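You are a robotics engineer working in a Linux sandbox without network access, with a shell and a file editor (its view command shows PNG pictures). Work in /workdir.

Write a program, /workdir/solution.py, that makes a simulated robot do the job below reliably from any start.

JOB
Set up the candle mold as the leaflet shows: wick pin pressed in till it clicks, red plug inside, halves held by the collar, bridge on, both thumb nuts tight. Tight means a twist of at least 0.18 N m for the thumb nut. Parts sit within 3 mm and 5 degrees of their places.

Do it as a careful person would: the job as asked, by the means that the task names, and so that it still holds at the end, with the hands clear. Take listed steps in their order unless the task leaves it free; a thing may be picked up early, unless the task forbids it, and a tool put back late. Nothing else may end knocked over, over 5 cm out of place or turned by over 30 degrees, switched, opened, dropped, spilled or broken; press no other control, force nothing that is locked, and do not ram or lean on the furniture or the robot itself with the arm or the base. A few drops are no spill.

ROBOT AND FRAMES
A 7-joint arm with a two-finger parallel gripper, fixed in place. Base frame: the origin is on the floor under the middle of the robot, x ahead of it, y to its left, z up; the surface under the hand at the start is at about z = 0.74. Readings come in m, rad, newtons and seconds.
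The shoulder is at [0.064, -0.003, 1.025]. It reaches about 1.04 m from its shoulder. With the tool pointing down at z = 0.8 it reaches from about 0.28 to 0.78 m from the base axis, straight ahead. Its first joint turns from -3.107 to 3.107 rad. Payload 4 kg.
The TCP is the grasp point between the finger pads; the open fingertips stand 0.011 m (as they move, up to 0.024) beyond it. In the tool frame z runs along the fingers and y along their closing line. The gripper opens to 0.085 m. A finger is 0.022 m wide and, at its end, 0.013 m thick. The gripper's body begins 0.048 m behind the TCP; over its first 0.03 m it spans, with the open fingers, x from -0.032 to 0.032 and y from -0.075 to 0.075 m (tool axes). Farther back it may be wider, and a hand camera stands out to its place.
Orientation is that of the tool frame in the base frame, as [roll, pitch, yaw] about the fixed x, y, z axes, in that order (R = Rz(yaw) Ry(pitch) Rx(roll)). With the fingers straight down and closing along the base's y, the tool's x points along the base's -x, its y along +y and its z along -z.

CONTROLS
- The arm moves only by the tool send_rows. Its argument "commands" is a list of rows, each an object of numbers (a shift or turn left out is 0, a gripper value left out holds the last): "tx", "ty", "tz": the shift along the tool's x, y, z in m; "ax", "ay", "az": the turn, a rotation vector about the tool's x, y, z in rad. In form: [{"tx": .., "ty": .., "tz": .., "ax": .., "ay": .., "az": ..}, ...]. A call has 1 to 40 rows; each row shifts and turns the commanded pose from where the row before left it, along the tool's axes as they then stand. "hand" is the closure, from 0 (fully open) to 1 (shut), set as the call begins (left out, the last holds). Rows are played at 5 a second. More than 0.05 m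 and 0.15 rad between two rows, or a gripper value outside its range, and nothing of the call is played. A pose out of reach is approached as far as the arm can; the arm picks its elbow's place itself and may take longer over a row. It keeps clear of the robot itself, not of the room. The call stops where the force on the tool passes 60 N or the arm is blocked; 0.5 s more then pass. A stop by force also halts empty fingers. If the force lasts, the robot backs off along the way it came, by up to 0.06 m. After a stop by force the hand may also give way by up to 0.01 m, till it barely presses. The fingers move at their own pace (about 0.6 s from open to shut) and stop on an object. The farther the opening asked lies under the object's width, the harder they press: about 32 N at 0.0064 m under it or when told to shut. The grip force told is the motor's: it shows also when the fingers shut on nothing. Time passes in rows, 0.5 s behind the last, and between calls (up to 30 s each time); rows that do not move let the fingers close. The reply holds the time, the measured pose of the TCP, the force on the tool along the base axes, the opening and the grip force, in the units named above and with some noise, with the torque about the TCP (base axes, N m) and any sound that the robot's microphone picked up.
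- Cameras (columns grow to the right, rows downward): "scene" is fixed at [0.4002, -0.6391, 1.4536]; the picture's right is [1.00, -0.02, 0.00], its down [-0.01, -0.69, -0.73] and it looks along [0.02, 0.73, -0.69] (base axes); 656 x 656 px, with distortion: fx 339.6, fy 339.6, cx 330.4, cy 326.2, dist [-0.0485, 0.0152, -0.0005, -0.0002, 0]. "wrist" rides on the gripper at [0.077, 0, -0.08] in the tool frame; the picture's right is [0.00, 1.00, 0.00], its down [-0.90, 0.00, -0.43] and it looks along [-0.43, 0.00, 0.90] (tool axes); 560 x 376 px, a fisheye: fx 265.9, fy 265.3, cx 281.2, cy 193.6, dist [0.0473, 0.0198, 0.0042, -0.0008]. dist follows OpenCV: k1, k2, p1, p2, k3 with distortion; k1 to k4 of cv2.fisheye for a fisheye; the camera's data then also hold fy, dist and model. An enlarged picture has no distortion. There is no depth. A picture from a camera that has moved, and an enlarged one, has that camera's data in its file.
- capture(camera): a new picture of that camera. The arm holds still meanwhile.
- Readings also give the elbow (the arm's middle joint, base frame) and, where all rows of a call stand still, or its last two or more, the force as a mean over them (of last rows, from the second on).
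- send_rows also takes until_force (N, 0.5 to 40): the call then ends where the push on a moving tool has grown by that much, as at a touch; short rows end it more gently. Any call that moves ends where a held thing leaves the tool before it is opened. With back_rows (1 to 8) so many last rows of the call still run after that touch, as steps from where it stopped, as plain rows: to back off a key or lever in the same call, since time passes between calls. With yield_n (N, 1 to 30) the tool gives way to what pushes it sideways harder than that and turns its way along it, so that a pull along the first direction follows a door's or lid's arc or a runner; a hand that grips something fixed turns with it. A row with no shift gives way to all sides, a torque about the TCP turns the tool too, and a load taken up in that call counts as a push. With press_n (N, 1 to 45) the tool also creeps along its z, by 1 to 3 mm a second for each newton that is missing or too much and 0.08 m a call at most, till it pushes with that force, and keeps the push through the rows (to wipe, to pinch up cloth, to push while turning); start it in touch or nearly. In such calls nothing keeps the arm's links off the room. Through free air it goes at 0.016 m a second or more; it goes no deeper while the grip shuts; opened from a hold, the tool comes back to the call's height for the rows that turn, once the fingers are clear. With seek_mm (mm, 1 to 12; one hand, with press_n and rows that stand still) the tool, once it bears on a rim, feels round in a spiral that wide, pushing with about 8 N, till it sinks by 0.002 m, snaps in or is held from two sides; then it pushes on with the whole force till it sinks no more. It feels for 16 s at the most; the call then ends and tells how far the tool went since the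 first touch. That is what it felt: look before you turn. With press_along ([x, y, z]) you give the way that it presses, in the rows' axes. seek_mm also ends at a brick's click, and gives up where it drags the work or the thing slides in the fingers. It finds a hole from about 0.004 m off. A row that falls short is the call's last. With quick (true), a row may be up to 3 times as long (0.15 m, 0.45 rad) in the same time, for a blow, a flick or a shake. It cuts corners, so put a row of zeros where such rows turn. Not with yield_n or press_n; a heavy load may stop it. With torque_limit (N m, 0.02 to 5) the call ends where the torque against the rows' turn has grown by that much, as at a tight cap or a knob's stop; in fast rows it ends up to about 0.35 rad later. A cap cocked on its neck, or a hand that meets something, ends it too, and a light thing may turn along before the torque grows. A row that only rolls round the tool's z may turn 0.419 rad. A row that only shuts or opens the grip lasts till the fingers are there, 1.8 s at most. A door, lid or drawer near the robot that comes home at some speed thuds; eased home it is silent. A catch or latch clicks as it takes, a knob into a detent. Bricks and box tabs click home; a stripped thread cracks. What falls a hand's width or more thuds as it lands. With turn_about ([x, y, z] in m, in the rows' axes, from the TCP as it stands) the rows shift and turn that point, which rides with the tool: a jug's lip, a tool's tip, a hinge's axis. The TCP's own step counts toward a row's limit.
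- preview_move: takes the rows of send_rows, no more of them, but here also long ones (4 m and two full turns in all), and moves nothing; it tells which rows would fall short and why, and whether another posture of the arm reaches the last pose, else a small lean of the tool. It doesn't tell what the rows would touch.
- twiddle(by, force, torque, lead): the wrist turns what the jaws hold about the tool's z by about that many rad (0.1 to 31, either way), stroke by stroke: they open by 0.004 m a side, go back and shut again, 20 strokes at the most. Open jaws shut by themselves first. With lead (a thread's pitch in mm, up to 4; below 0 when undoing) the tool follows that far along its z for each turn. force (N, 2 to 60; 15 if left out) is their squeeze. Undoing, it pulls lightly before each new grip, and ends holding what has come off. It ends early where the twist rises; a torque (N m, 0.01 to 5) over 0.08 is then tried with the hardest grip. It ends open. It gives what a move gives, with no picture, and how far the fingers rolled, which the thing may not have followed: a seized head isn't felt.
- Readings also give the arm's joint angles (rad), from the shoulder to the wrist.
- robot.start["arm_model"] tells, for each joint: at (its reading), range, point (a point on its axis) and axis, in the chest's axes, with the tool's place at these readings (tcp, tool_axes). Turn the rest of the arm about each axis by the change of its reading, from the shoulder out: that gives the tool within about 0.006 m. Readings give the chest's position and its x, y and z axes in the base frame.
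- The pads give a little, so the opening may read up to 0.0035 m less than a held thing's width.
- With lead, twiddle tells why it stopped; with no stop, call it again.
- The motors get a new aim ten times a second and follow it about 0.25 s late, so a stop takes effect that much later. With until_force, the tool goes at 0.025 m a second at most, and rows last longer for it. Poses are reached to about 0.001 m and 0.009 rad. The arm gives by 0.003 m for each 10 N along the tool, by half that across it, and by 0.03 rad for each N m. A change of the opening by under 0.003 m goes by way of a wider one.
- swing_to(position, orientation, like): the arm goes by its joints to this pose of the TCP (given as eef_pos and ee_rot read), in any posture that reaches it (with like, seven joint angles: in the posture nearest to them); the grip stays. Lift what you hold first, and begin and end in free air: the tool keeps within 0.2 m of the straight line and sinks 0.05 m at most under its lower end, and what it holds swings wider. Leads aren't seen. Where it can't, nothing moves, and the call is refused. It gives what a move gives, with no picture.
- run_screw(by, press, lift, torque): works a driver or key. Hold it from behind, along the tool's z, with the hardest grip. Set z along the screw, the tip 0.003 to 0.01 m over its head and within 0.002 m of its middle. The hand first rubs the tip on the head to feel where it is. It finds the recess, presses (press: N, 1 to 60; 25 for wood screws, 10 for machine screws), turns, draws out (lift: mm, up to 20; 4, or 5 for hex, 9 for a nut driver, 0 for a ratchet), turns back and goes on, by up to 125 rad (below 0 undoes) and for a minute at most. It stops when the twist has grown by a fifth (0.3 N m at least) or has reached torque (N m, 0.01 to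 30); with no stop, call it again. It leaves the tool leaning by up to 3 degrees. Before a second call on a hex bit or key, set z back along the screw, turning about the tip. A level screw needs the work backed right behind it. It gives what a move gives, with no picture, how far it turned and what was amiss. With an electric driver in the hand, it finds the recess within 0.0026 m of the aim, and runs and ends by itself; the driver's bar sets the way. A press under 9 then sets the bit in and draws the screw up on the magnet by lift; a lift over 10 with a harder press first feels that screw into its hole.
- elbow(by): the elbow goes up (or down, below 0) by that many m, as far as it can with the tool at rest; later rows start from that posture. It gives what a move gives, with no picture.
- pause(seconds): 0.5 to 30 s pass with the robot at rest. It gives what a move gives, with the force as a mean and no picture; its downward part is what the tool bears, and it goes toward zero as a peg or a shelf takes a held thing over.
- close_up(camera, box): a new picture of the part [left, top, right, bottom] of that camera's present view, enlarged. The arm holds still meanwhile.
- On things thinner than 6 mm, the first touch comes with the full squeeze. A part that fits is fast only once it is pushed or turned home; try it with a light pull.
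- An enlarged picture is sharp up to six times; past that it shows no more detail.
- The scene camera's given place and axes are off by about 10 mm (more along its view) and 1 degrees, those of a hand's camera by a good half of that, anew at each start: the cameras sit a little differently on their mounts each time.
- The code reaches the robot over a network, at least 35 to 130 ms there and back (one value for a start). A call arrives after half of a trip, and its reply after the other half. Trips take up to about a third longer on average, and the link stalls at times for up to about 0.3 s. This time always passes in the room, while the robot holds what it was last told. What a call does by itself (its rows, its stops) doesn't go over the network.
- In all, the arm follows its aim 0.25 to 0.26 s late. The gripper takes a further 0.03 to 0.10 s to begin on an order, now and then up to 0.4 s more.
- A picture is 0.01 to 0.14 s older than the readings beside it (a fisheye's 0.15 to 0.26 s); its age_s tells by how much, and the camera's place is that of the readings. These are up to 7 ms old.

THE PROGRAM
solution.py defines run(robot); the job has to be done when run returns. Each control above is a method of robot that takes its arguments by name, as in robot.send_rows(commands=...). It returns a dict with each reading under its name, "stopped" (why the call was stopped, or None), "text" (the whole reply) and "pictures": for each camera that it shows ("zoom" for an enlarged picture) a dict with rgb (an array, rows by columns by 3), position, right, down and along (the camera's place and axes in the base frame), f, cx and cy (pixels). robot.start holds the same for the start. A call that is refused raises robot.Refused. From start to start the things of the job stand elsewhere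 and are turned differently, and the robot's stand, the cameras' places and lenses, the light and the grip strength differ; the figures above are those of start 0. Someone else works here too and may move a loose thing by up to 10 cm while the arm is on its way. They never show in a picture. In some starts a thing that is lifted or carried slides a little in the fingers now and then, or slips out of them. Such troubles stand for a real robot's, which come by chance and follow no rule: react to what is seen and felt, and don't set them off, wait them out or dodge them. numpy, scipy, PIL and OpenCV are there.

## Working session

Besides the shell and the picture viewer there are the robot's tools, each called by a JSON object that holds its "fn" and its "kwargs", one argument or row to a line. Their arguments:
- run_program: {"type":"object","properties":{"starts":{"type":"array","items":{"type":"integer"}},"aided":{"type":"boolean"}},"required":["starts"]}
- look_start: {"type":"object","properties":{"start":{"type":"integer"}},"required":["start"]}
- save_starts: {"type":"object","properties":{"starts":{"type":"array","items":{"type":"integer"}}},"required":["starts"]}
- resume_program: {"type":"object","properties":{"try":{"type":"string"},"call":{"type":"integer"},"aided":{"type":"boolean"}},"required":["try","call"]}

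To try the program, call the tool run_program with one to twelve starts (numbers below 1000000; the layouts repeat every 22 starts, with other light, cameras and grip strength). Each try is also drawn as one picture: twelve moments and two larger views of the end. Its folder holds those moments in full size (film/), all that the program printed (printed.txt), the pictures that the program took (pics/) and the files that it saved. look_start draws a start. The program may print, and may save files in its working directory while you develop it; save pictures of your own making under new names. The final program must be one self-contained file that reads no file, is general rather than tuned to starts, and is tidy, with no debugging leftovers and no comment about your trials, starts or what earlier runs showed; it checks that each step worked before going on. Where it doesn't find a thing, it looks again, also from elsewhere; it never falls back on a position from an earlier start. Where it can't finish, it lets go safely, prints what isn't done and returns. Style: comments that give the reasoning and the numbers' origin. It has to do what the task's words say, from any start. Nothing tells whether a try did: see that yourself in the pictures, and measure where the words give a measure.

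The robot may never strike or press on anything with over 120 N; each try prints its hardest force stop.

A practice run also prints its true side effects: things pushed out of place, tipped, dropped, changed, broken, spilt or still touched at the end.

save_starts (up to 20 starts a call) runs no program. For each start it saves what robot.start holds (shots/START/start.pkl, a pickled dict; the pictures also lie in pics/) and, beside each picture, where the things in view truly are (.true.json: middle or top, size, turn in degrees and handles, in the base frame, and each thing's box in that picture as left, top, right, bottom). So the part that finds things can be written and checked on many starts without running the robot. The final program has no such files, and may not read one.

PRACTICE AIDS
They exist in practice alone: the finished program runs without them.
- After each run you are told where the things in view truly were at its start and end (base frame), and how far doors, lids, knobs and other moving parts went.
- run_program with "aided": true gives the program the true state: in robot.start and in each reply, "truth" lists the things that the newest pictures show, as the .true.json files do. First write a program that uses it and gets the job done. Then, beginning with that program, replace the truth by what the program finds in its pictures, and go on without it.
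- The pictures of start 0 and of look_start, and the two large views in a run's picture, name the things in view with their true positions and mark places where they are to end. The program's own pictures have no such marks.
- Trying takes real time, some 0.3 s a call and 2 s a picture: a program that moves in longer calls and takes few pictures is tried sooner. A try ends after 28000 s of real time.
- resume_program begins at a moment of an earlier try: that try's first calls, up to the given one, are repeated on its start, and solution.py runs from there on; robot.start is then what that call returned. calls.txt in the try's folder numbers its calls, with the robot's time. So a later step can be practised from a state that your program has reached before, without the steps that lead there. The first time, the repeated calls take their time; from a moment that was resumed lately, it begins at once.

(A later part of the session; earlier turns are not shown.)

```bash
cd /workdir && ls runs | tail -20; cat dev/devlog.py dev/build.sh; cut -c1-220 runs/019_start45/notes.txt
```

```text
017_start4
017_start7
018_start22
018_start24
018_start25
018_start27
018_start28
018_start30
018_start31
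018_start32
018_start33
018_start35
018_start36
018_start37
019_start25
019_start45
019_start46
019_start48
019_start50
019_start60


# ---- dev only
import pickle as _pk, time as _tm, traceback as _tb
np.set_printoptions(precision=2, suppress=True, linewidth=200)
_P=None
class _Proxy:
    def __init__(s, robot):
        s._r=robot; s.start=robot.start; s.Refused=robot.Refused; s.log=[]; s.t=0; s.f=open('notes.txt','w'); s.truth=[]; s._add('start',{},robot.start)
    def _add(s,name,kw,r):
        r=dict(r); r['pictures']={k:{**v,'rgb':cv2.imencode('.png',v['rgb'])[1]} for k,v in (r.get('pictures') or {}).items()}
        s.t=r.get('t',s.t); s.log.append((name,kw,r))
        if r['pictures']: s.truth=r.get('truth') or []
    def __getattr__(s,name):
        f=getattr(s._r,name)
        def call(**kw):
            r=f(**kw); s._add(name,kw,r)
            L=[l[:170] for l in r['text'].split('\n') if 'out of reach' in l or 'heard' in l or 'rolled' in l]
            if r.get('stopped') and 'changed by as much' not in r['stopped']: L.append('STOP '+r['stopped'][:170])
            if L: s.f.write('    !! [%d t=%.0f] %s\n'%(len(s.log)-1,s.t,L)); s.f.flush()
            return r
        return call
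_notes=[]
def note(*a):
    a=list(a); extra=''; n=len(_P.log)-1
    if len(a)>3 and isinstance(a[-3],View):
        v,T,o=a[-3:]; a=a[:-3]; seen=inv(v.tool@_job.eyes.mount)@T
        im=np.clip(v.rgb,0,255).astype(np.uint8)[...,::-1].copy()
        for p in v.project(apply(seen,o(inv(seen)[:3,3])[:,:3])):
            if abs(p).max()<2000: cv2.circle(im,tuple(np.rint(p*16).astype(int)),20,(0,255,0),-1,cv2.LINE_AA,4)
        cv2.imwrite('n%03d_%s.jpg'%(n,a[0]),im)
        _notes.append((n,a,T,v.tool,_job.eyes.mount))
        nm={'red plug':'mold plug','collar':'mold collar','bridge':'wick bridge'}.get(a[1],a[1]) if isinstance(a[1],str) else {'foot':'mold foot','tip':'wick pin'}[a[0]]
        c={'mold plug':.009*Z,'mold half':.04*Z+.0115*X,'mold collar':.009*Z,'wick bridge':.006*Z,'thumb nut':.008*Z,'wick pin':(.0575-.006*(a[0]=='tip'))*Z,'mold foot':.0435*Z}[nm]
        e=[(apply(T,c)-t['centre'],t.get('tilt')) for t in _P.truth if t['name']==nm]
        if e: e=min(e,key=lambda q:norm(q[0])); extra=' | err %s tilt %.1f/%s'%((e[0]*1e3).round(1),np.degrees(np.arccos(min(T[2,2],1))),e[1])
    _P.f.write('[%d t=%.0f] '%(n,_P.t)+' '.join('%.3f'%x if isinstance(x,(float,np.floating)) else str(x).replace('\n','') for x in a)+extra+'\n'); _P.f.flush()
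_run=run; _init=Job.__init__
def _keep(s,robot):
    global _job; _job=s; _init(s,robot)
Job.__init__=_keep
def run(robot):
    global _P; _P=_Proxy(robot)
    try: _run(_P)
    except Exception: _P.f.write(_tb.format_exc()); raise
    finally: _P.f.close(); _pk.dump(_P.log,open('log.pkl','wb')); _pk.dump(_notes,open('notes.pkl','wb'))
#!/bin/bash
cd /workdir/dev
if [ "$1" = final ]; then cat p1_base.py p2_fit.py p3_parts.py p4_eyes.py p5_job.py | grep -v '# dev$' > ../solution.py
else cat p1_base.py p2_fit.py p3_parts.py p4_eyes.py p5_job.py devlog.py > ../solution.py; fi
python3 -c "exec(open('../solution.py').read())" && wc -l ../solution.py
[2 t=6] step find the foot
[4 t=7] search foot 0.694 [0.64 0.33]
[14 t=31] calib 0.870 [0.64 0.32 0.76] [[-0.   -0.9  -0.43  0.08] [ 1.   -0.    0.    0.  ] [-0.   -0.43  0.9  -0.08] [ 0.    0.    0.    1.  ]]
[26 t=48] search wick pin 0.778 [0.71 0.56]
[26 t=48] search red plug 0.840 [0.54 0.46]
[26 t=48] search mold half 0.919 [0.49 0.26]
[26 t=48] search mold half 0.843 [0.77 0.41]
[26 t=48] search collar 0.819 [0.57 0.16]
[26 t=48] search bridge 0.575 [0.73 0.04]
[26 t=48] search thumb nut 0.837 [0.58 0.06]
[26 t=48] search thumb nut 0.700 [0.64 0.01]
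[26 t=48] step press the pin in
[26 t=48] take wick pin 0.005 [0.71 0.56 0.75] 4.189 Grip(at=(0, 0, 0.078), width=0.005, opening=0.03, yaw=0.0, tilt=-0.5, bonus=0.0)
[31 t=68] sight wick pin 0.992 [ 1.65 -2.87  0.03] | err [-0.1 -0.9 -0.7] tilt 1.9/2
[35 t=72] sight wick pin 1.000 [-0.21  0.35 -0.01] | err [-0.3 -0.6 -0.7] tilt 1.9/2
[41 t=81] shut wick pin 0.005
[42 t=81] hold wick pin 0.625 [-1.76  0.06  0.  ] [-0.05  0.   -0.  ] | err [ 0.7  1.9 -0.7] tilt 1.8/2
[45 t=86] foot 0.959 [0.22 0.01 0.  ] | err [ 0.4 -0.3 -0.2] tilt 0.0/0
[52 t=96] hold wick pin 0.887 [-0.03 -0.15 -1.15] [-0.13 -0.39 -0.  ] | err [ 1.3  1.2 -1.5] tilt 0.9/1
[57 t=102] pin [0. 0. 0.] [-1.27 -0.04 -0.73] [-0.8, -0.1, 0.3]
[58 t=102] hold wick pin 0.762 [1.59 0.18 0.03] [ 0.18 -1.38  0.  ] | err [ 0.8  1.5 -0.2] tilt 1.4/0
[61 t=106] pin [0. 0. 0.] [ 0.17  0.61 -3.76] [-0.1, 0.5, 0.4]
    !! [62 t=108] ['heard: snap']
[62 t=108] pressed 1.116 [0.0, 1.4, 6.7] True
[64 t=111] step put the plug on
[70 t=122] tip 0.942 [ -0.9   -3.53 103.94] | err [-0.1  0.  -1.2] tilt 1.9/2
[84 t=143] tip 0.992 [ -0.34   0.14 104.  ] | err [ 0.2 -0.2 -1.2] tilt 0.2/0
[84 t=143] take red plug 0.008 [0.54 0.46 0.74] 1.745 Grip(at=(0, 0, 0.007), width=0.037, opening=0.055, yaw=0.0, tilt=0.0, bonus=0.0)
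[86 t=146] sight red plug 0.985 [ 0.83 -0.76  0.  ] | err [-0.2 -0.6 -0.2] tilt 0.0/0
[90 t=153] sight red plug 0.000 [0. 0. 0.] | err [ 48.8 -78.6  -0.2] tilt 0.0/0
[90 t=153] setback put the plug on the red plug isn't where it was
[103 t=170] search wick pin 0.635 [0.64 0.32]
[103 t=170] search red plug 0.798 [0.49 0.54]
[103 t=170] search mold half 0.905 [0.49 0.26]
[103 t=170] search mold half 0.731 [0.77 0.41]
[103 t=170] search collar 0.759 [0.57 0.16]
[103 t=170] search bridge 0.565 [0.73 0.04]
[103 t=170] search thumb nut 0.751 [0.58 0.06]
[103 t=170] search thumb nut 0.722 [0.64 0.01]
[103 t=170] step put the plug on
[108 t=186] tip 0.950 [ -0.6   -0.17 104.  ] | err [ 0.1 -0.4 -1.2] tilt 0.3/0
[108 t=186] take red plug 0.008 [0.49 0.54 0.74] 1.920 Grip(at=(0, 0, 0.007), width=0.037, opening=0.055, yaw=0.0, tilt=0.0, bonus=0.0)
[110 t=188] sight red plug 0.985 [ 0.28 -0.94  0.  ] | err [ 0.3 -0.7 -0.2] tilt 0.0/0
[115 t=197] sight red plug 1.000 [ 0.35 -0.18  0.  ] | err [ 0.6 -0.9 -0.2] tilt 0.0/0
[121 t=204] shut red plug 0.036
[122 t=204] hold red plug 0.721 [ 0.27 -0.15  0.  ] [0. 0. 0.] | err [-0.3 -0.6 -0.2] tilt 0.0/0
[125 t=209] foot 0.833 [-0.21  0.16  0.  ] | err [ 0.1 -0.1 -0.2] tilt 0.0/0
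[127 t=210] hold red plug 0.838 [ 0.37 -0.02  0.76] [-0.03  0.67  0.  ] | err [ 0.4 -0.   0.8] tilt 0.6/0
[130 t=215] feel red plug [0. 0. 0.] [-0.47  0.29 85.17] [-0.1, 0.1, -0.9]
[132 t=223] feel red plug [0. 0. 0.] [ 1.09  0.35 27.37] [0.3, -0.7, 0.1]
[136 t=226] confirm red plug 0.838 [-0.19 -0.18  1.57] [ 0.08  0.49 -0.01] | err [-0.  -0.3  0.9] tilt 0.5/0
[136 t=226] step stand the first half
[136 t=226] take mold half 0.010 [0.49 0.26 0.74] 0 Grip(at=(0.0115, 0, 0.056), width=0.0457, opening=0.062, yaw=3.141592653589793, tilt=0.0, bonus=0.0031415926535897933)
[138 t=230] sight mold half 0.828 [-0.33 -1.28  0.  ] | err [-0.5  0.2 -0.2] tilt 0.0/0
[142 t=236] sight mold half 0.861 [0.19 0.12 0.  ] | err [-0.4  0.3 -0.2] tilt 0.0/0
[148 t=244] shut mold half 0.046
[149 t=244] hold mold half 0.803 [-0.11 -0.11  0.  ] [0.   0.   0.37] | err [-0.5  0.3 -0.2] tilt 0.0/0
[152 t=253] foot 0.780 [-0.06 -0.26  0.  ] | err [ 0.1 -0.4 -0.2] tilt 0.0/0
[154 t=255] hold mold half 0.852 [ 0.38 -0.54 -0.16] [-0.42 -0.28 -0.58] | err [0.9 0.3 0.3] tilt 0.3/0
[160 t=267] feel mold half [0. 0. 0.] [-0.59 -0.14  0.5 ] [-0.7, 0.4, 0.5]
[164 t=270] confirm mold half 0.975 [-0.49  0.1  -0.22] [-0.11 -0.51  0.33] | err [ 0.4 -0.2 -0.8] tilt 0.5/0
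[164 t=270] step stand the second half
[164 t=270] take mold half 0.008 [0.77 0.41 0.74] 0 Grip(at=(0.0115, 0, 0.056), width=0.0457, opening=0.062, yaw=3.141592653589793, tilt=np.float64(0.45000000000000007), bonus=0.0031415926535897933)
[166 t=276] sight mold half 0.893 [-0.22 -0.15  0.  ] | err [ 0.1  0.  -0.2] tilt 0.0/0
[171 t=282] sight mold half 0.885 [0.1  0.29 0.  ] | err [ 0.2  0.3 -0.2] tilt 0.0/0
[175 t=288] shut mold half 0.046
[181 t=305] take mold half 0.011 [0.52 0.48 0.74] 0 Grip(at=(0.0115, 0, 0.056), width=0.0457, opening=0.062, yaw=3.141592653589793, tilt=0.0, bonus=0.0031415926535897933)
[183 t=307] sight mold half 0.885 [-1.07 -0.15  0.  ] | err [-0.1  0.1 -0.2] tilt 0.0/0
[187 t=312] sight mold half 0.861 [-0.15  0.13  0.  ] | err [-0.3  0.2 -0.2] tilt 0.0/0
[192 t=319] shut mold half 0.046
[193 t=319] hold mold half 0.861 [-0.04  0.25  0.  ] [-0.    0.   -0.19] | err [-0.1  0.2 -0.2] tilt 0.0/0
[196 t=324] foot 0.788 [-0.16  0.23  0.  ] | err [-0.1 -0.2 -0.2] tilt 0.0/0
[198 t=325] hold mold half 0.967 [ 0.79  0.07 -0.1 ] [ 0.1  -0.59  0.27] | err [-0.5 -0.1 -0.2] tilt 0.7/0
[204 t=337] feel mold half [0. 0. 0.] [-0.63  0.49  0.76] [-1.0, -0.1, 2.2]
[208 t=340] confirm mold half 0.902 [ 0.76 -0.25 -0.02] [ 0.12 -0.39  0.09] | err [ 0.6 -0.6 -0.6] tilt 0.4/0
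[208 t=340] step slide the collar on
[208 t=340] take collar 0.008 [0.57 0.16 0.74] 1.222 Grip(at=(0, 0, 0.005), width=0.058, opening=0.074, yaw=0.0, tilt=0.0, bonus=0.0)
[210 t=343] sight collar 0.900 [ 1.32 -0.74  0.  ] | err [-0.2 -0.5 -0.2] tilt 0.0/0
[214 t=350] sight collar 0.830 [-0.3   0.53  0.  ] | err [-0.5 -0.  -0.2] tilt 0.0/0
[219 t=357] shut collar 0.057
[220 t=357] hold collar 0.650 [-0.22 -0.25  0.  ] [0. 0. 0.] | err [-0.3 -0.3 -0.2] tilt 0.0/0
[223 t=361] foot 0.742 [0.09 0.14 0.  ] | err [ 0.  -0.  -0.2] tilt 0.0/0
[225 t=362] hold collar 0.760 [-0.04  0.05  0.2 ] [0.16 0.63 0.  ] | err [-0.2  0.3  0.1] tilt 0.6/0
[228 t=370] feel collar [0. 0. 0.] [1.16 0.22 0.51] [-0.9, -1.6, 3.5]
[232 t=374] confirm collar 0.490 [0.09 0.99 0.42] [0.44 3.04 0.01] | err [ 0.3  0.4 -0.3] tilt 3.1/0
[232 t=374] step lay the bridge on
[238 t=380] tip 0.975 [  0.22   1.49 103.99] | err [ 0.1 -0.3 -1.2] tilt 0.8/1
[252 t=400] tip 0.983 [ -0.25   1.28 103.99] | err [-0.1  0.6 -1.2] tilt 0.7/0
[263 t=417] tip 0.958 [ -0.24  -0.02 104.  ] | err [-0.1 -0.  -1.2] tilt 0.1/0
[263 t=417] take bridge 0.007 [0.73 0.04 0.74] 3.142 Grip(at=(0, 0, 0.003), width=0.02, opening=0.036, yaw=0.0, tilt=0.0, bonus=0.0)
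[265 t=420] sight bridge 0.767 [ 1.17 -1.06  0.  ] | err [ 0.7  0.1 -0.2] tilt 0.0/0
[270 t=428] sight bridge 0.825 [-0.47  0.45  0.  ] | err [ 0.2  0.6 -0.2] tilt 0.0/0
[275 t=435] shut bridge 0.020
[276 t=435] hold bridge 0.658 [ 0.12 -0.15  0.  ] [ 0.    0.   -0.06] | err [-0.7 -0.2 -0.2] tilt 0.0/0
[279 t=440] foot 0.810 [ 0.06 -0.34  0.  ] | err [ 0.1 -0.4 -0.2] tilt 0.0/0
[282 t=442] hold bridge 0.642 [-0.02 -0.04  0.36] [-0.1  -0.13  0.03] | err [-0.2  0.1  0.2] tilt 0.2/0
[285 t=448] feel bridge [0. 0. 0.] [-0.22 -0.78  1.06] [0.7, 0.9, 2.0]
[289 t=451] confirm bridge 0.558 [ 0.53 -0.1   0.93] [ 0.03  0.14 -0.24] | err [-0.4  0.5  0.3] tilt 0.1/0
[289 t=451] step run the first nut down
[289 t=451] take thumb nut 0.008 [0.58 0.06 0.74] 1.047 Grip(at=(0, 0, 0.0055), width=0.0278, opening=0.044, yaw=0.0, tilt=0.0, bonus=0.0)
[292 t=455] sight thumb nut 1.000 [-1.64  0.1   0.  ] | err [-0.1  0.3 -0.2] tilt 0.0/0
[296 t=462] sight thumb nut 1.000 [0.32 0.08 0.  ] | err [ 0.2  0.4 -0.2] tilt 0.0/0
[301 t=469] shut thumb nut 0.028
[302 t=469] hold thumb nut 1.000 [0.02 0.33 0.  ] [0. 0. 0.] | err [-0.1 -0.4 -0.2] tilt 0.0/0
[305 t=473] foot 0.638 [0.05 0.2  0.  ] | err [ 0.1 -0.2 -0.2] tilt 0.0/0
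[307 t=475] hold thumb nut 1.000 [ 0.53 -0.06  0.62] [-0.03 -0.14  0.  ] | err [-0.2  0.9  0.5] tilt 0.2/0
[310 t=479] feel thumb nut [0. 0. 0.] [ 0.28 -0.1   7.01] [-1.0, 0.4, 0.8]
    !! [311 t=541] ['fingers rolled: 16.057']
[311 t=541] twist [  0.51  52.27 126.17] None
    !! [312 t=612] ['fingers rolled: 15.708']
[312 t=612] twist [  0.11  52.67 124.17] None
    !! [313 t=659] ['fingers rolled: 6.301', 'STOP the twist at the wrist rose to the torque asked for']
[313 t=659] twist [ -0.09  52.37 124.27] the twist at the wrist rose to the torque asked for
[317 t=662] confirm thumb nut 0.600 [2.35 1.97 4.56] [1.12 2.81 0.03] | err [1.7 2.1 3.9] tilt 3.0/0
[317 t=662] step run the second nut down
[317 t=662] take thumb nut 0.008 [0.64 0.01 0.74] 0.175 Grip(at=(0, 0, 0.0055), width=0.0278, opening=0.044, yaw=0.0, tilt=0.0, bonus=0.0)
[319 t=665] sight thumb nut 0.883 [-0.68 -0.43  0.  ] | err [-0.2 -0.2 -0.2] tilt 0.0/0
[323 t=672] sight thumb nut 0.767 [0.09 0.15 0.  ] | err [-0.1 -0.1 -0.2] tilt 0.0/0
[327 t=678] shut thumb nut 0.028
[328 t=678] hold thumb nut 0.717 [-0.27 -0.22  0.  ] [-0. -0. -0.] | err [-0.3 -0.3 -0.2] tilt 0.0/1
[331 t=682] foot 0.398 [-0.44  0.17  0.  ] | err [-0.3 -0.  -0.2] tilt 0.0/0
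[333 t=684] hold thumb nut 0.967 [ 0.52 -0.1   0.61] [-0.31 -0.11  0.  ] | err [ 0.8 -0.   0.4] tilt 0.4/1
[337 t=689] feel thumb nut [0. 0. 0.] [ 0.66 -0.22  7.01] [-0.3, 0.4, 0.2]
    !! [338 t=751] ['fingers rolled: 15.708']
[338 t=751] twist [ -0.08 -52.4  127.07] None
    !! [339 t=822] ['fingers rolled: 15.708']
[339 t=822] twist [  0.32 -52.3  124.67] None
    !! [340 t=871] ['fingers rolled: 6.51', 'STOP the twist at the wrist rose to the torque asked for']
[340 t=871] twist [  0.32 -52.3  124.57] the twist at the wrist rose to the torque asked for
[344 t=874] confirm thumb nut 0.600 [ 3.49 -0.64  5.6 ] [1.65 2.17 0.  ] | err [ 3.3 -0.7  4.9] tilt 2.7/0
[344 t=874] step tighten the second nut
    !! [348 t=890] ['fingers rolled: 2.007']
[348 t=890] twist [ -0.08 -52.4  121.77] None
    !! [349 t=902] ['fingers rolled: 0.367', 'STOP the twist at the wrist rose to the torque asked for']
[349 t=902] twist [  0.42 -52.7  121.67] the twist at the wrist rose to the torque asked for
[350 t=903] step tighten the first nut
    !! [354 t=921] ['fingers rolled: 2.007']
[354 t=921] twist [  0.23  51.5  120.87] None
    !! [355 t=953] ['fingers rolled: 2.007']
[355 t=953] twist [  0.23  51.   121.17] None
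    !! [356 t=989] ['fingers rolled: 2.007']
[356 t=989] twist [  0.23  51.9  120.87] None
    !! [357 t=1019] ['fingers rolled: 1.012', 'STOP the twist at the wrist rose to the torque asked for']
[357 t=1019] twist [  0.23  51.5  121.07] the twist at the wrist rose to the torque asked for
```

```bash
cd /workdir && ls runs/019_start45 | grep -v '^n[0-9]' ; cat runs/019_start45/printed.txt; tail -8 runs/019_start45/calls.txt | cut -c1-400; for s in 46 50 60; do echo == $s; grep -n -A40 'run the first nut' runs/019_start$s/notes.txt | cut -c1-200 | grep -v search | grep -v 'sight\|shut\|take'; done
```

```text
calls.txt
film
film.png
log.pkl
notes.pkl
notes.txt
pics
printed.txt
solution.py
put the plug on: the red plug isn't where it was
The mold is set up.
351 908.2 s send_rows
352 910.0 s send_rows
353 911.0 s send_rows
354 920.6 s twiddle
355 952.9 s twiddle
356 988.9 s twiddle
357 1019.2 s twiddle
358 1020.2 s send_rows
== 46
110:[324 t=454] step run the first nut down
115-[338 t=472] hold thumb nut 0.850 [0.   0.14 0.  ] [-0.  0. -0.] | err [-0.   0.1  0.4] tilt 0.0/0
116-[341 t=476] foot 0.818 [-0.07 -0.67  0.  ] | err [ 0.1 -0.7  0.4] tilt 0.0/0
117-[344 t=478] hold thumb nut 0.950 [0.43 0.06 0.42] [ 0.02 -0.08 -0.  ] | err [-0.3  0.3  0.1] tilt 0.2/0
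118-[348 t=483] feel thumb nut [0. 0. 0.] [-0.23  0.4   6.93] [3.2, 2.2, -2.1]
119-    !! [349 t=542] ['fingers rolled: 13.614']
120-[349 t=542] twist [  0.1   52.84 127.13] None
121-    !! [350 t=614] ['fingers rolled: 15.882']
122-[350 t=614] twist [  0.    53.14 125.43] None
123-    !! [351 t=665] ['fingers rolled: 8.29', 'STOP the twist at the wrist rose to the torque asked for']
124-[351 t=665] twist [  0.5   52.74 124.73] the twist at the wrist rose to the torque asked for
125-[355 t=668] confirm thumb nut 0.600 [ 2.74 -1.25  6.16] [-1.76  1.44 -0.01] | err [ 3.  -2.1  6. ] tilt 2.3/0
126-[355 t=668] step run the second nut down
131-[369 t=687] hold thumb nut 0.967 [-0.14 -0.19  0.  ] [ 0.  0. -0.] | err [-0.1 -0.3  0.4] tilt 0.0/0
132-[372 t=691] foot 0.364 [0.49 0.47 0.  ] | err [ 0.6 -0.3  0.4] tilt 0.0/0
133-[374 t=692] hold thumb nut 0.883 [0.43 0.04 0.54] [ 0.01 -0.03  0.  ] | err [-0.2  0.2  0.6] tilt 0.1/0
134-[377 t=696] feel thumb nut [0. 0. 0.] [-0.26  0.2   7.14] [-2.3, -1.9, 0.7]
135-    !! [378 t=757] ['fingers rolled: 14.661']
136-[378 t=757] twist [ -0.38 -51.74 126.73] None
137-    !! [379 t=829] ['fingers rolled: 15.708']
138-[379 t=829] twist [ -0.27 -51.54 124.73] None
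139-    !! [380 t=879] ['fingers rolled: 7.575', 'STOP the twist at the wrist rose to the torque asked for']
140-[380 t=879] twist [ -0.58 -51.84 124.33] the twist at the wrist rose to the torque asked for
141-[384 t=882] confirm thumb nut 0.650 [ 3.23 -0.13  6.06] [-1.61  1.46  0.  ] | err [ 3.6 -0.3  5.9] tilt 2.2/0
142-[384 t=882] step tighten the second nut
143-    !! [391 t=903] ['fingers rolled: 0.017', 'STOP the twist at the wrist rose to the torque asked for']
144-[391 t=903] twist [ -0.27 -50.94 121.23] the twist at the wrist rose to the torque asked for
145-[392 t=904] step tighten the first nut
146-    !! [396 t=921] ['fingers rolled: 0.262', 'STOP the twist at the wrist rose to the torque asked for']
147-[396 t=921] twist [  0.24  52.16 121.53] the twist at the wrist rose to the torque asked for
== 50
80:[248 t=356] step run the first nut down
85:[261 t=375] setback run the first nut down the fingers missed the thumb nut
88:[274 t=393] step run the first nut down
93-[287 t=420] hold thumb nut 0.850 [-0.05 -0.19  0.  ] [0. 0. 0.] | err [-0.1 -0.   0.4] tilt 0.0/1
94-[290 t=425] foot 0.516 [-0.54  0.2   0.  ] | err [-0.3 -0.3  0.4] tilt 0.0/0
95-[293 t=427] hold thumb nut 0.783 [ 0.42 -0.16  0.54] [-0.4  -0.12  0.  ] | err [0.5 0.4 1.5] tilt 0.6/1
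96-[298 t=433] feel thumb nut [0. 0. 0.] [0.14 0.42 7.04] [0.7, 0.1, 0.1]
97-    !! [299 t=496] ['fingers rolled: 16.057']
98-[299 t=496] twist [  0.57  51.93 126.85] None
99-    !! [300 t=567] ['fingers rolled: 15.708']
100-[300 t=567] twist [  0.77  52.13 125.65] None
101-    !! [301 t=644] ['fingers rolled: 10.629']
102-[301 t=644] twist [ -0.23  52.03 124.85] None
103-    !! [302 t=658] ['fingers rolled: 0.384', 'STOP the twist at the wrist rose to the torque asked for']
104-[302 t=658] twist [ -0.13  52.43 125.25] the twist at the wrist rose to the torque asked for
105-[306 t=661] confirm thumb nut 0.533 [-2.31 -2.17  6.  ] [ 1.03 -1.81  0.  ] | err [-2.8 -2.7  5.9] tilt 2.1/0
106-[306 t=661] step run the second nut down
111-[318 t=677] hold thumb nut 0.850 [ 0.   -0.18  0.  ] [-0.  0.  0.] | err [0.  0.2 0.4] tilt 0.0/0
112-[321 t=681] foot 0.590 [ 0.14 -2.64  0.  ] | err [-0.1 -3.   0.4] tilt 0.0/0
113-[323 t=682] hold thumb nut 0.950 [ 0.26 -0.1   0.39] [-0.17 -0.02  0.  ] | err [0.1 0.2 1.4] tilt 0.1/0
114-[326 t=686] feel thumb nut [0. 0. 0.] [ 0.52  0.18 11.09] [-0.3, -0.3, 0.2]
115-[328 t=687] hold thumb nut 0.933 [-0.02  0.02  0.02] [-0.07  0.49  0.  ] | err [-0.3  0.3  1.5] tilt 0.5/1
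116-[333 t=693] feel thumb nut [0. 0. 0.] [ 0.05  0.66 11.11] [0.1, -0.6, 0.4]
117-[335 t=694] hold thumb nut 0.933 [-0.04 -0.01 -0.  ] [-0.06  0.2  -0.  ] | err [-0.6  0.1  1.1] tilt 0.0/0
118-[337 t=696] feel thumb nut [-0.87 -0.5   0.  ] [ 1.12 -0.4  11.01] [0.0, 0.3, 0.0]
119-[339 t=697] hold thumb nut 0.950 [-0.16 -0.04 -0.05] [-0.05  0.6   0.  ] | err [-0.2  0.2  0.5] tilt 0.8/1
120-[341 t=700] feel thumb nut [ 0. -1.  0.] [ 0.5   0.55 10.87] [0.4, 0.7, 1.3]
121-[343 t=700] hold thumb nut 0.933 [-0.05 -0.03  0.09] [-0.08  0.48  0.  ] | err [0.2 0.1 1.6] tilt 0.7/1
122-[348 t=706] feel thumb nut [ 0.87 -0.5   0.  ] [ 0.36  0.9  11.07] [0.0, 0.0, 0.7]
123-[350 t=707] hold thumb nut 0.933 [-0.02 -0.    0.03] [ 0.02  0.23 -0.  ] | err [-0.2 -0.3  0.9] tilt 0.3/1
124-[352 t=709] feel thumb nut [0.87 0.5  0.  ] [ 0.04  1.49 11.1 ] [-0.4, 0.4, 0.9]
125-[354 t=710] hold thumb nut 0.917 [-0.04  0.    0.01] [-0.01  0.19  0.  ] | err [-0.5 -0.1  0.9] tilt 0.3/0
126-[359 t=716] feel thumb nut [0. 1. 0.] [-1.89 -0.45  9.3 ] [0.5, 0.8, -0.7]
127-[361 t=717] hold thumb nut 0.917 [-0.12  0.01 -0.01] [ 0.03  0.47 -0.  ] | err [ 0.1 -0.4  0.7] tilt 0.7/1
128-[363 t=719] feel thumb nut [-0.87  0.5   0.  ] [ 0.27 -0.84 11.11] [0.3, -0.3, -0.4]
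== 60
79:[223 t=344] step run the first nut down
84-[234 t=360] hold thumb nut 0.917 [ 0.23 -0.14  0.  ] [-0.  0.  0.] | err [-0.7  0.1  0.1] tilt 0.0/1
85-[237 t=365] foot 0.657 [ 0.05 -0.06  0.  ] | err [-0.1  0.1  0.1] tilt 0.0/0
86-[239 t=367] hold thumb nut 0.950 [ 0.46 -0.16  0.39] [-0.57 -0.54 -0.  ] | err [ 0.3 -0.4  0.6] tilt 0.8/1
87-[244 t=373] feel thumb nut [0. 0. 0.] [-0.02  0.09  6.99] [0.3, 0.6, -0.9]
88-    !! [245 t=436] ['fingers rolled: 16.581']
89-[245 t=436] twist [  0.97  51.85 125.84] None
90-    !! [246 t=508] ['fingers rolled: 15.708']
91-[246 t=508] twist [  0.57  52.05 125.34] None
92-    !! [247 t=547] ['fingers rolled: 5.603', 'STOP the twist at the wrist rose to the torque asked for']
93-[247 t=547] twist [  0.27  51.65 124.84] the twist at the wrist rose to the torque asked for
94-[251 t=550] confirm thumb nut 0.567 [ 0.6  -2.23  4.22] [ 1.97 -0.49  0.01] | err [ 0.6 -2.3  3.8] tilt 2.0/0
95-[251 t=550] step run the second nut down
100-[265 t=569] hold thumb nut 0.817 [-0.14  0.02  0.  ] [ 0.  0. -0.] | err [-0.3  0.5  0.1] tilt 0.0/0
101-[268 t=573] foot 0.667 [0.17 0.65 0.  ] | err [0.1 0.8 0.1] tilt 0.0/0
102-[270 t=574] hold thumb nut 0.950 [ 0.8  -0.01 -3.48] [-0.07 -0.61 -0.  ] | err [-0.1  0.1  0.5] tilt 0.7/1
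103-[274 t=580] feel thumb nut [0. 0. 0.] [ 0.37 -0.09  9.01] [1.3, -1.4, -0.3]
104-[276 t=580] hold thumb nut 0.983 [ 0.36  0.02 -0.25] [ 0.   -2.08 -0.  ] | err [-0.3 -0.6  0.1] tilt 1.7/2
105-[279 t=584] feel thumb nut [0. 0. 0.] [ 0.63 -0.04  6.76] [0.8, -1.8, 0.3]
106-    !! [280 t=645] ['fingers rolled: 14.312']
107-[280 t=645] twist [  0.09 -52.9  130.94] None
118-[285 t=707] setback run the second nut down the nut doesn't come tight
119-Traceback (most recent call last):
```

```bash
cd /workdir && for s in 25 48; do echo == $s; cut -c1-200 runs/019_start$s/notes.txt | grep -v 'sight\|shut' | head -90; done
```

```text
== 25
[3 t=13] step find the foot
[5 t=14] search foot 0.666 [0.68 0.22]
[15 t=37] calib 0.917 [0.69 0.22 0.76] [[ 0.   -0.9  -0.43  0.08] [ 1.   -0.    0.01  0.  ] [-0.01 -0.43  0.9  -0.08] [ 0.    0.    0.    1.  ]]
[27 t=54] search wick pin 0.772 [0.76 0.46]
[27 t=54] search red plug 0.836 [0.55 0.41]
[27 t=54] search mold half 0.888 [0.49 0.28]
[27 t=54] search mold half 0.863 [0.69 0.09]
[27 t=54] search collar 0.846 [0.55 0.15]
[27 t=54] search bridge 0.645 [0.77 0.04]
[27 t=54] search thumb nut 0.871 [ 0.64 -0.01]
[27 t=54] search thumb nut 0.848 [ 0.7  -0.06]
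[27 t=54] step press the pin in
[27 t=54] take wick pin 0.005 [0.76 0.46 0.75] 4.363 Grip(at=(0, 0, 0.078), width=0.005, opening=0.03, yaw=0.0, tilt=-0.5, bonus=0.0)
[42 t=86] hold wick pin 0.613 [-0.82  0.32  0.  ] [ 0.22 -0.   -0.  ] | err [ 1.   0.2 -0.8] tilt 2.1/2
[45 t=91] foot 0.960 [-0.22 -0.14  0.  ] | err [ 0.1 -0.4 -0.3] tilt 0.0/0
[49 t=98] hold wick pin 0.925 [-0.74 -0.15 -0.88] [-0.11  0.3   0.  ] | err [ 0.4  1.  -0.7] tilt 0.2/0
[55 t=105] pin [0. 0. 0.] [ 0.94  0.39 -3.39] [0.1, 1.1, 3.4]
    !! [56 t=107] ['heard: snap']
[56 t=107] pressed -0.476 [-0.2, 0.2, 9.4] True
[58 t=110] step put the plug on
[64 t=121] tip 0.958 [ -0.44  -1.15 103.99] | err [-0.1  0.1 -0.3] tilt 0.6/1
[64 t=121] take red plug 0.008 [0.55 0.41 0.74] 1.920 Grip(at=(0, 0, 0.007), width=0.037, opening=0.055, yaw=0.0, tilt=0.0, bonus=0.0)
[76 t=138] hold red plug 0.956 [0.05 0.14 0.  ] [-0.  0.  0.] | err [-0.4 -0.6 -0.3] tilt 0.0/0
    !! [78 t=143] ['heard: thud', 'STOP stopped in row 8: the held thing left the tool; the commanded pose is now the measured one']
[78 t=143] setback put the plug on the red plug slipped out of the fingers
[90 t=157] search wick pin 0.686 [0.69 0.22]
[90 t=157] search wick pin 0.499 [0.31 0.21]
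[90 t=157] search red plug 0.769 [0.6  0.34]
[90 t=157] search mold half 0.865 [0.49 0.28]
[90 t=157] search mold half 0.836 [0.69 0.09]
[90 t=157] search collar 0.815 [0.55 0.15]
[90 t=157] search bridge 0.667 [0.77 0.04]
[90 t=157] search thumb nut 0.808 [ 0.7  -0.06]
[90 t=157] search thumb nut 0.807 [ 0.64 -0.01]
[90 t=157] step put the plug on
[95 t=173] tip 0.925 [ -0.13  -0.57 104.  ] | err [-0.   0.4 -0.3] tilt 0.3/1
[95 t=173] take red plug 0.008 [0.6  0.34 0.74] 1.745 Grip(at=(0, 0, 0.007), width=0.037, opening=0.055, yaw=0.0, tilt=0.0, bonus=0.0)
[108 t=191] hold red plug 0.926 [0.12 0.15 0.  ] [ 0. -0. -0.] | err [ 0.3  0.1 -0.3] tilt 0.0/0
[111 t=194] foot 0.826 [0.06 0.49 0.  ] | err [ 0.1  0.1 -0.3] tilt 0.0/0
[114 t=197] hold red plug 0.853 [ 0.52 -0.05  0.91] [-0.03  0.59  0.  ] | err [0.3 0.5 0.2] tilt 0.5/0
[117 t=202] feel red plug [0. 0. 0.] [ 0.62  0.48 85.22] [-0.6, 0.5, -0.8]
[119 t=209] feel red plug [0. 0. 0.] [ 0.8   0.16 28.02] [0.6, -1.0, -0.5]
[123 t=213] confirm red plug 0.853 [-0.1  -0.33  1.58] [0.12 0.48 0.  ] | err [0.1 0.9 0.8] tilt 0.5/0
[123 t=213] step stand the first half
[123 t=213] take mold half 0.011 [0.69 0.09 0.74] 0 Grip(at=(0.0115, 0, 0.056), width=0.0457, opening=0.062, yaw=3.141592653589793, tilt=0.0, bonus=0.0031415926535897933)
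[135 t=227] hold mold half 0.877 [0.36 0.03 0.  ] [-0.    0.   -0.22] | err [-0.4  0.6 -0.3] tilt 0.0/0
    !! [136 t=229] ['STOP stopped in row 6: the held thing left the tool; the commanded pose is now the measured one']
[136 t=229] setback stand the first half the mold half slipped out of the fingers
[148 t=245] search wick pin 0.519 [0.69 0.22]
[148 t=245] search red plug 0.660 [0.69 0.22]
[148 t=245] search mold half 0.827 [0.49 0.28]
[148 t=245] search collar 0.821 [0.55 0.15]
[148 t=245] search bridge 0.649 [0.77 0.04]
[148 t=245] search thumb nut 0.849 [ 0.64 -0.01]
[148 t=245] search thumb nut 0.782 [ 0.7  -0.06]
[148 t=245] step stand the first half
[148 t=245] take mold half 0.008 [0.49 0.28 0.74] 0 Grip(at=(0.0115, 0, 0.056), width=0.0457, opening=0.062, yaw=0, tilt=0.0, bonus=0.0)
[160 t=269] hold mold half 0.738 [ 0.07 -0.24  0.  ] [ 0.    0.   -0.12] | err [-0.5 -0.3 -0.3] tilt 0.0/0
[163 t=273] foot 0.667 [-0.04 -0.    0.  ] | err [ 0.1  0.1 -0.3] tilt 0.0/0
[165 t=275] hold mold half 0.787 [-0.6   0.09 -0.38] [0.1  0.28 0.01] | err [ 0.1 -0.3 -0.1] tilt 0.3/0
[173 t=289] feel mold half [0. 0. 0.] [-0.97 -0.21  3.71] [0.4, 0.6, -0.9]
[175 t=290] hold mold half 0.803 [-0.09  0.02  0.01] [0.01 0.08 0.08] | err [-0.2 -0.5 -0.7] tilt 0.2/0
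[180 t=295] feel mold half [0. 0. 0.] [ 1.   -0.38  7.04] [0.3, 0.3, 0.0]
[182 t=296] hold mold half 0.803 [-0.    0.02 -0.03] [ 0.02 -0.01 -0.05] | err [-0.4 -0.8 -0.5] tilt 0.1/0
[184 t=299] feel mold half [-0.87 -0.5   0.  ] [-0.56  0.18  0.14] [0.4, -0.1, 2.6]
[188 t=302] confirm mold half 0.975 [ 0.2  -0.16 -0.15] [-0.15  0.06  0.01] | err [ 0.2 -0.5 -1. ] tilt 0.2/0
[188 t=302] step stand the second half
[188 t=302] setback stand the second half no mold half is to be seen
[200 t=318] search wick pin 0.466 [0.31 0.21]
[200 t=318] search collar 0.822 [0.55 0.15]
[200 t=318] search bridge 0.653 [0.77 0.04]
[200 t=318] search thumb nut 0.821 [ 0.64 -0.01]
[200 t=318] search thumb nut 0.794 [ 0.7  -0.06]
[200 t=318] step stand the second half
[200 t=318] setback stand the second half no mold half is to be seen
[212 t=342] search wick pin 0.593 [ 0.73 -0.18]
[212 t=342] search wick pin 0.455 [ 0.78 -0.23]
[212 t=342] search collar 0.785 [0.55 0.15]
[212 t=342] search bridge 0.666 [0.77 0.04]
[212 t=342] search thumb nut 0.734 [ 0.64 -0.01]
[212 t=342] search thumb nut 0.477 [ 0.7  -0.06]
[212 t=342] step stand the second half
[212 t=342] setback stand the second half no mold half is to be seen
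== 48
[2 t=7] step find the foot
[4 t=8] search foot 0.751 [0.74 0.13]
[14 t=32] calib 0.793 [0.74 0.12 0.76] [[ 0.01 -0.9  -0.43  0.07] [ 1.    0.01  0.02  0.  ] [-0.01 -0.43  0.9  -0.08] [ 0.    0.    0.    1.  ]]
[26 t=48] search wick pin 0.757 [0.81 0.36]
[26 t=48] search wick pin 0.494 [0.8  0.33]
[26 t=48] search red plug 0.862 [0.63 0.29]
[26 t=48] search mold half 0.838 [0.65 0.14]
[26 t=48] search mold half 0.664 [0.86 0.33]
[26 t=48] search collar 0.819 [0.56 0.  ]
[26 t=48] search bridge 0.519 [ 0.76 -0.12]
[26 t=48] search thumb nut 0.879 [ 0.6  -0.08]
[26 t=48] search thumb nut 0.820 [ 0.6  -0.17]
[26 t=48] step press the pin in
[26 t=48] take wick pin 0.005 [0.81 0.36 0.75] 2.967 Grip(at=(0, 0, 0.078), width=0.005, opening=0.03, yaw=0.0, tilt=-0.5, bonus=0.0)
[43 t=82] hold wick pin 0.588 [-1.52  0.49  0.  ] [-0.02  0.    0.  ] | err [ 1.4 -0.3 -0.6] tilt 1.9/2
[46 t=86] foot 0.828 [0.18 0.4  0.  ] | err [ 0.2 -0.  -0.1] tilt 0.0/0
    !! [48 t=92] ['STOP stopped in row 23: the held thing left the tool; the commanded pose is now the measured one']
[48 t=92] setback press the pin in the wick pin slipped out of the fingers
[61 t=111] search wick pin 0.477 [0.31 0.23]
[61 t=111] search red plug 0.743 [0.62 0.29]
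[61 t=111] search mold half 0.742 [0.65 0.14]
[61 t=111] search mold half 0.523 [0.86 0.33]
[61 t=111] search collar 0.798 [0.56 0.  ]
[61 t=111] search bridge 0.547 [ 0.76 -0.12]
[61 t=111] search thumb nut 0.850 [ 0.6  -0.17]
[61 t=111] search thumb nut 0.826 [ 0.6  -0.08]
[61 t=111] step press the pin in
[61 t=111] take wick pin 0.006 [0.31 0.23 0.75] 0.698 Grip(at=(0, 0, 0.078), width=0.005, opening=0.03, yaw=0.0, tilt=-0.5, bonus=0.0)
[66 t=126] setback press the pin in the wick pin isn't where it was
[78 t=142] search wick pin 0.495 [0.31 0.2 ]
[78 t=142] search wick pin 0.490 [0.74 0.12]
[78 t=142] search wick pin 0.458 [ 0.68 -0.34]
[78 t=142] search red plug 0.706 [0.63 0.29]
[78 t=142] search mold half 0.732 [0.65 0.14]
[78 t=142] search mold half 0.501 [0.87 0.33]
[78 t=142] search collar 0.749 [0.56 0.  ]
[78 t=142] search bridge 0.578 [ 0.76 -0.12]
[78 t=142] search thumb nut 0.830 [ 0.6  -0.08]
[78 t=142] search thumb nut 0.821 [ 0.6  -0.17]
[78 t=142] step press the pin in
[78 t=142] take wick pin 0.006 [0.31 0.2  0.75] 0.524 Grip(at=(0, 0, 0.078), width=0.005, opening=0.03, yaw=0.0, tilt=-0.5, bonus=0.0)
[83 t=158] setback press the pin in the wick pin isn't where it was
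```

View /workdir/runs/019_start25/film.png

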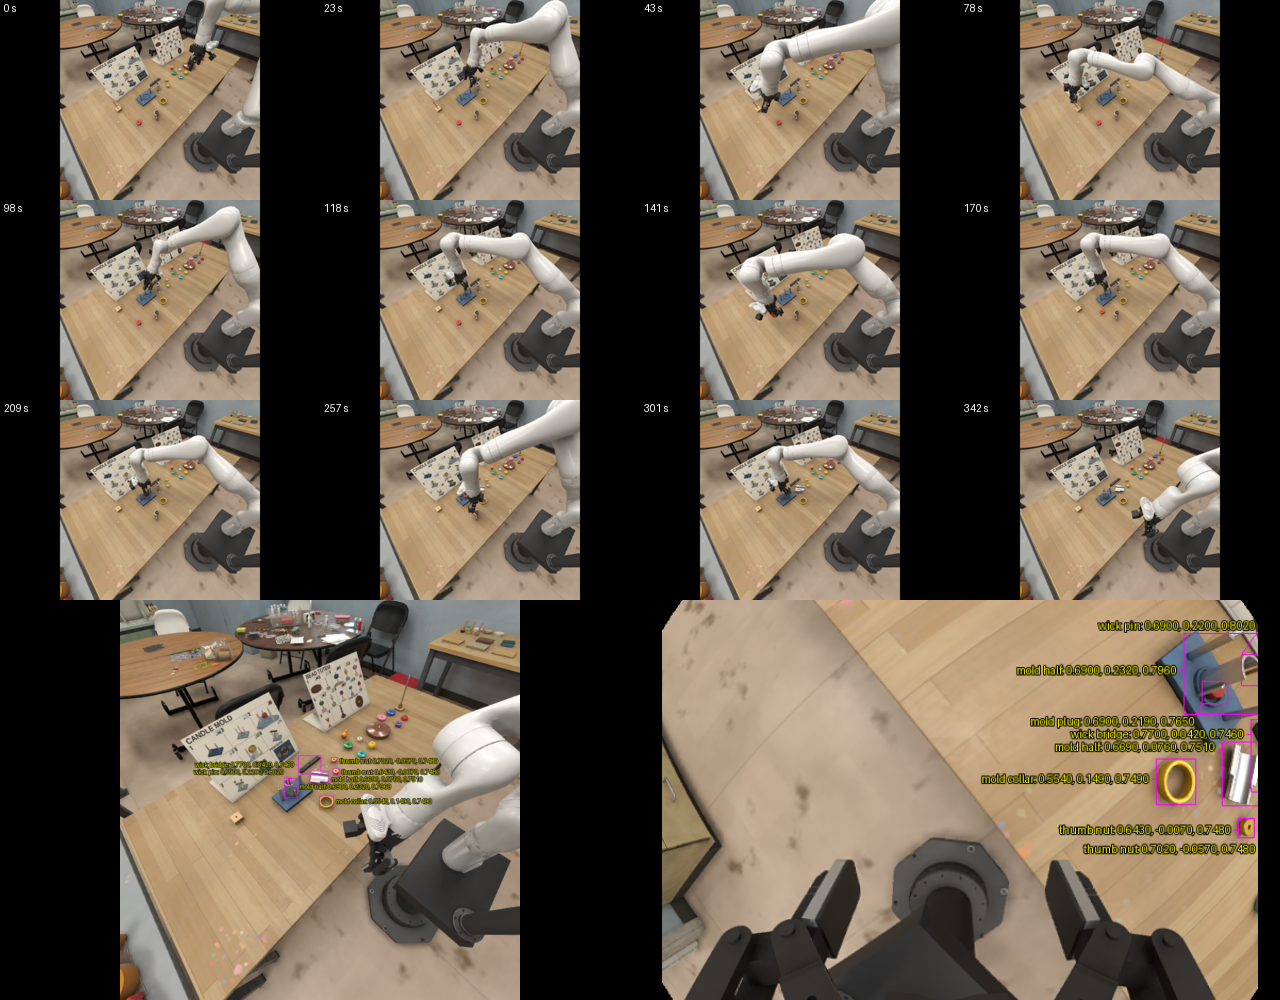

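```bash
cd /workdir && ls runs/019_start25/pics | head -80 | tr '\n' ' '; echo; ls runs/019_start48/pics | tr '\n' ' '; cat dev/mont.py; cat dev/data.py
```

```text
000_scene.json 000_scene.png 000_wrist.json 000_wrist.png 001_wrist.json 001_wrist.png 007_wrist.json 007_wrist.png 010_zoom.json 010_zoom.png 012_zoom.json 012_zoom.png 015_zoom.json 015_zoom.png 017_zoom.json 017_zoom.png 020_zoom.json 020_zoom.png 023_wrist.json 023_wrist.png 025_wrist.json 025_wrist.png 027_wrist.json 027_wrist.png 030_wrist.json 030_wrist.png 032_wrist.json 032_wrist.png 034_wrist.json 034_wrist.png 038_zoom.json 038_zoom.png 040_zoom.json 040_zoom.png 045_zoom.json 045_zoom.png 052_zoom.json 052_zoom.png 056_zoom.json 056_zoom.png 061_zoom.json 061_zoom.png 077_zoom.json 077_zoom.png 079_zoom.json 079_zoom.png 081_zoom.json 081_zoom.png 086_zoom.json 086_zoom.png 093_zoom.json 093_zoom.png 098_wrist.json 098_wrist.png 101_wrist.json 101_wrist.png 103_wrist.json 103_wrist.png 105_wrist.json 105_wrist.png 107_wrist.json 107_wrist.png 110_wrist.json 110_wrist.png 114_zoom.json 114_zoom.png 116_zoom.json 116_zoom.png 119_zoom.json 119_zoom.png 124_zoom.json 124_zoom.png 130_zoom.json 130_zoom.png 134_zoom.json 134_zoom.png 137_zoom.json 137_zoom.png 147_zoom.json 147_zoom.png 
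000_scene.json 000_scene.png 000_wrist.json 000_wrist.png 001_wrist.json 001_wrist.png 005_wrist.json 005_wrist.png 008_zoom.json 008_zoom.png 010_zoom.json 010_zoom.png 013_zoom.json 013_zoom.png 015_zoom.json 015_zoom.png 018_zoom.json 018_zoom.png 021_wrist.json 021_wrist.png 023_wrist.json 023_wrist.png 025_wrist.json 025_wrist.png 028_wrist.json 028_wrist.png 030_wrist.json 030_wrist.png 032_wrist.json 032_wrist.png 036_zoom.json 036_zoom.png 038_zoom.json 038_zoom.png 043_zoom.json 043_zoom.png 052_zoom.json 052_zoom.png 056_zoom.json 056_zoom.png 063_wrist.json 063_wrist.png 065_wrist.json 065_wrist.png 068_wrist.json 068_wrist.png 070_wrist.json 070_wrist.png 072_wrist.json 072_wrist.png 075_wrist.json 075_wrist.png 079_zoom.json 079_zoom.png 081_zoom.json 081_zoom.png 083_wrist.json 083_wrist.png 086_wrist.json 086_wrist.png 088_wrist.json 088_wrist.png 090_wrist.json 090_wrist.png 093_wrist.json 093_wrist.png 095_wrist.json 095_wrist.png 099_zoom.json 099_zoom.png 101_zoom.json 101_zoom.png import sys,glob
from PIL import Image, ImageDraw
def mont(fs,cols=3,out='/tmp/m.png',size=None):
    ims=[Image.open(f).convert('RGB') if isinstance(f,str) else Image.fromarray(f) for f in fs]
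    if size: 
        for i in ims: i.thumbnail((size,size),Image.LANCZOS)
    W=max(i.width for i in ims);H=max(i.height for i in ims)
    cols=min(cols,len(ims))
    im=Image.new('RGB',(W*cols,H*((len(ims)+cols-1)//cols)))
    for k,i in enumerate(ims):
        im.paste(i,(W*(k%cols),H*(k//cols)))
        if isinstance(fs[k],str): ImageDraw.Draw(im).text((W*(k%cols)+3,H*(k//cols)+3),fs[k].split('/')[-1],fill=(255,0,255))
    im.save(out)
if __name__=='__main__':
    a=sys.argv[1:]; cols=int(a[0]); size=int(a[1]) or None
    mont(a[2:],cols,size=size)
import pickle,glob,cv2,numpy as np
from scipy.spatial.transform import Rotation
from mont import mont
np.set_printoptions(precision=4,suppress=True,linewidth=220)
RUNS=sorted(glob.glob('/workdir/runs/01[78]_*'))
def load(d,ns):
    """list of (tag, View, truth)"""
    L=pickle.load(open(d+'/log.pkl','rb')); out=[]; truth={}
    for i,(n,k,r) in enumerate(L):
        if 'eef_pos' in r: T=ns['pose'](r['eef_pos'],Rotation.from_euler('xyz',r['ee_rot']).as_rotvec())
        for t in r.get('truth',[]) or []:
            if not any(u['name']==t['name'] and np.linalg.norm(np.subtract(u['centre'],t['centre']))<0.004 for u in truth.values()): truth[len(truth)]=t
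        if n in('capture','close_up'):
            p=dict(list(r['pictures'].values())[0]); p['rgb']=cv2.imdecode(p['rgb'],1)
            v=ns['View'](p,T); v.raw=p['rgb']; v.call=i; v.tag=L[i+1][1][0] if i+1<len(L) and L[i+1][0]=='note' else None
            out.append(v)
    return out,list(truth.values())
```

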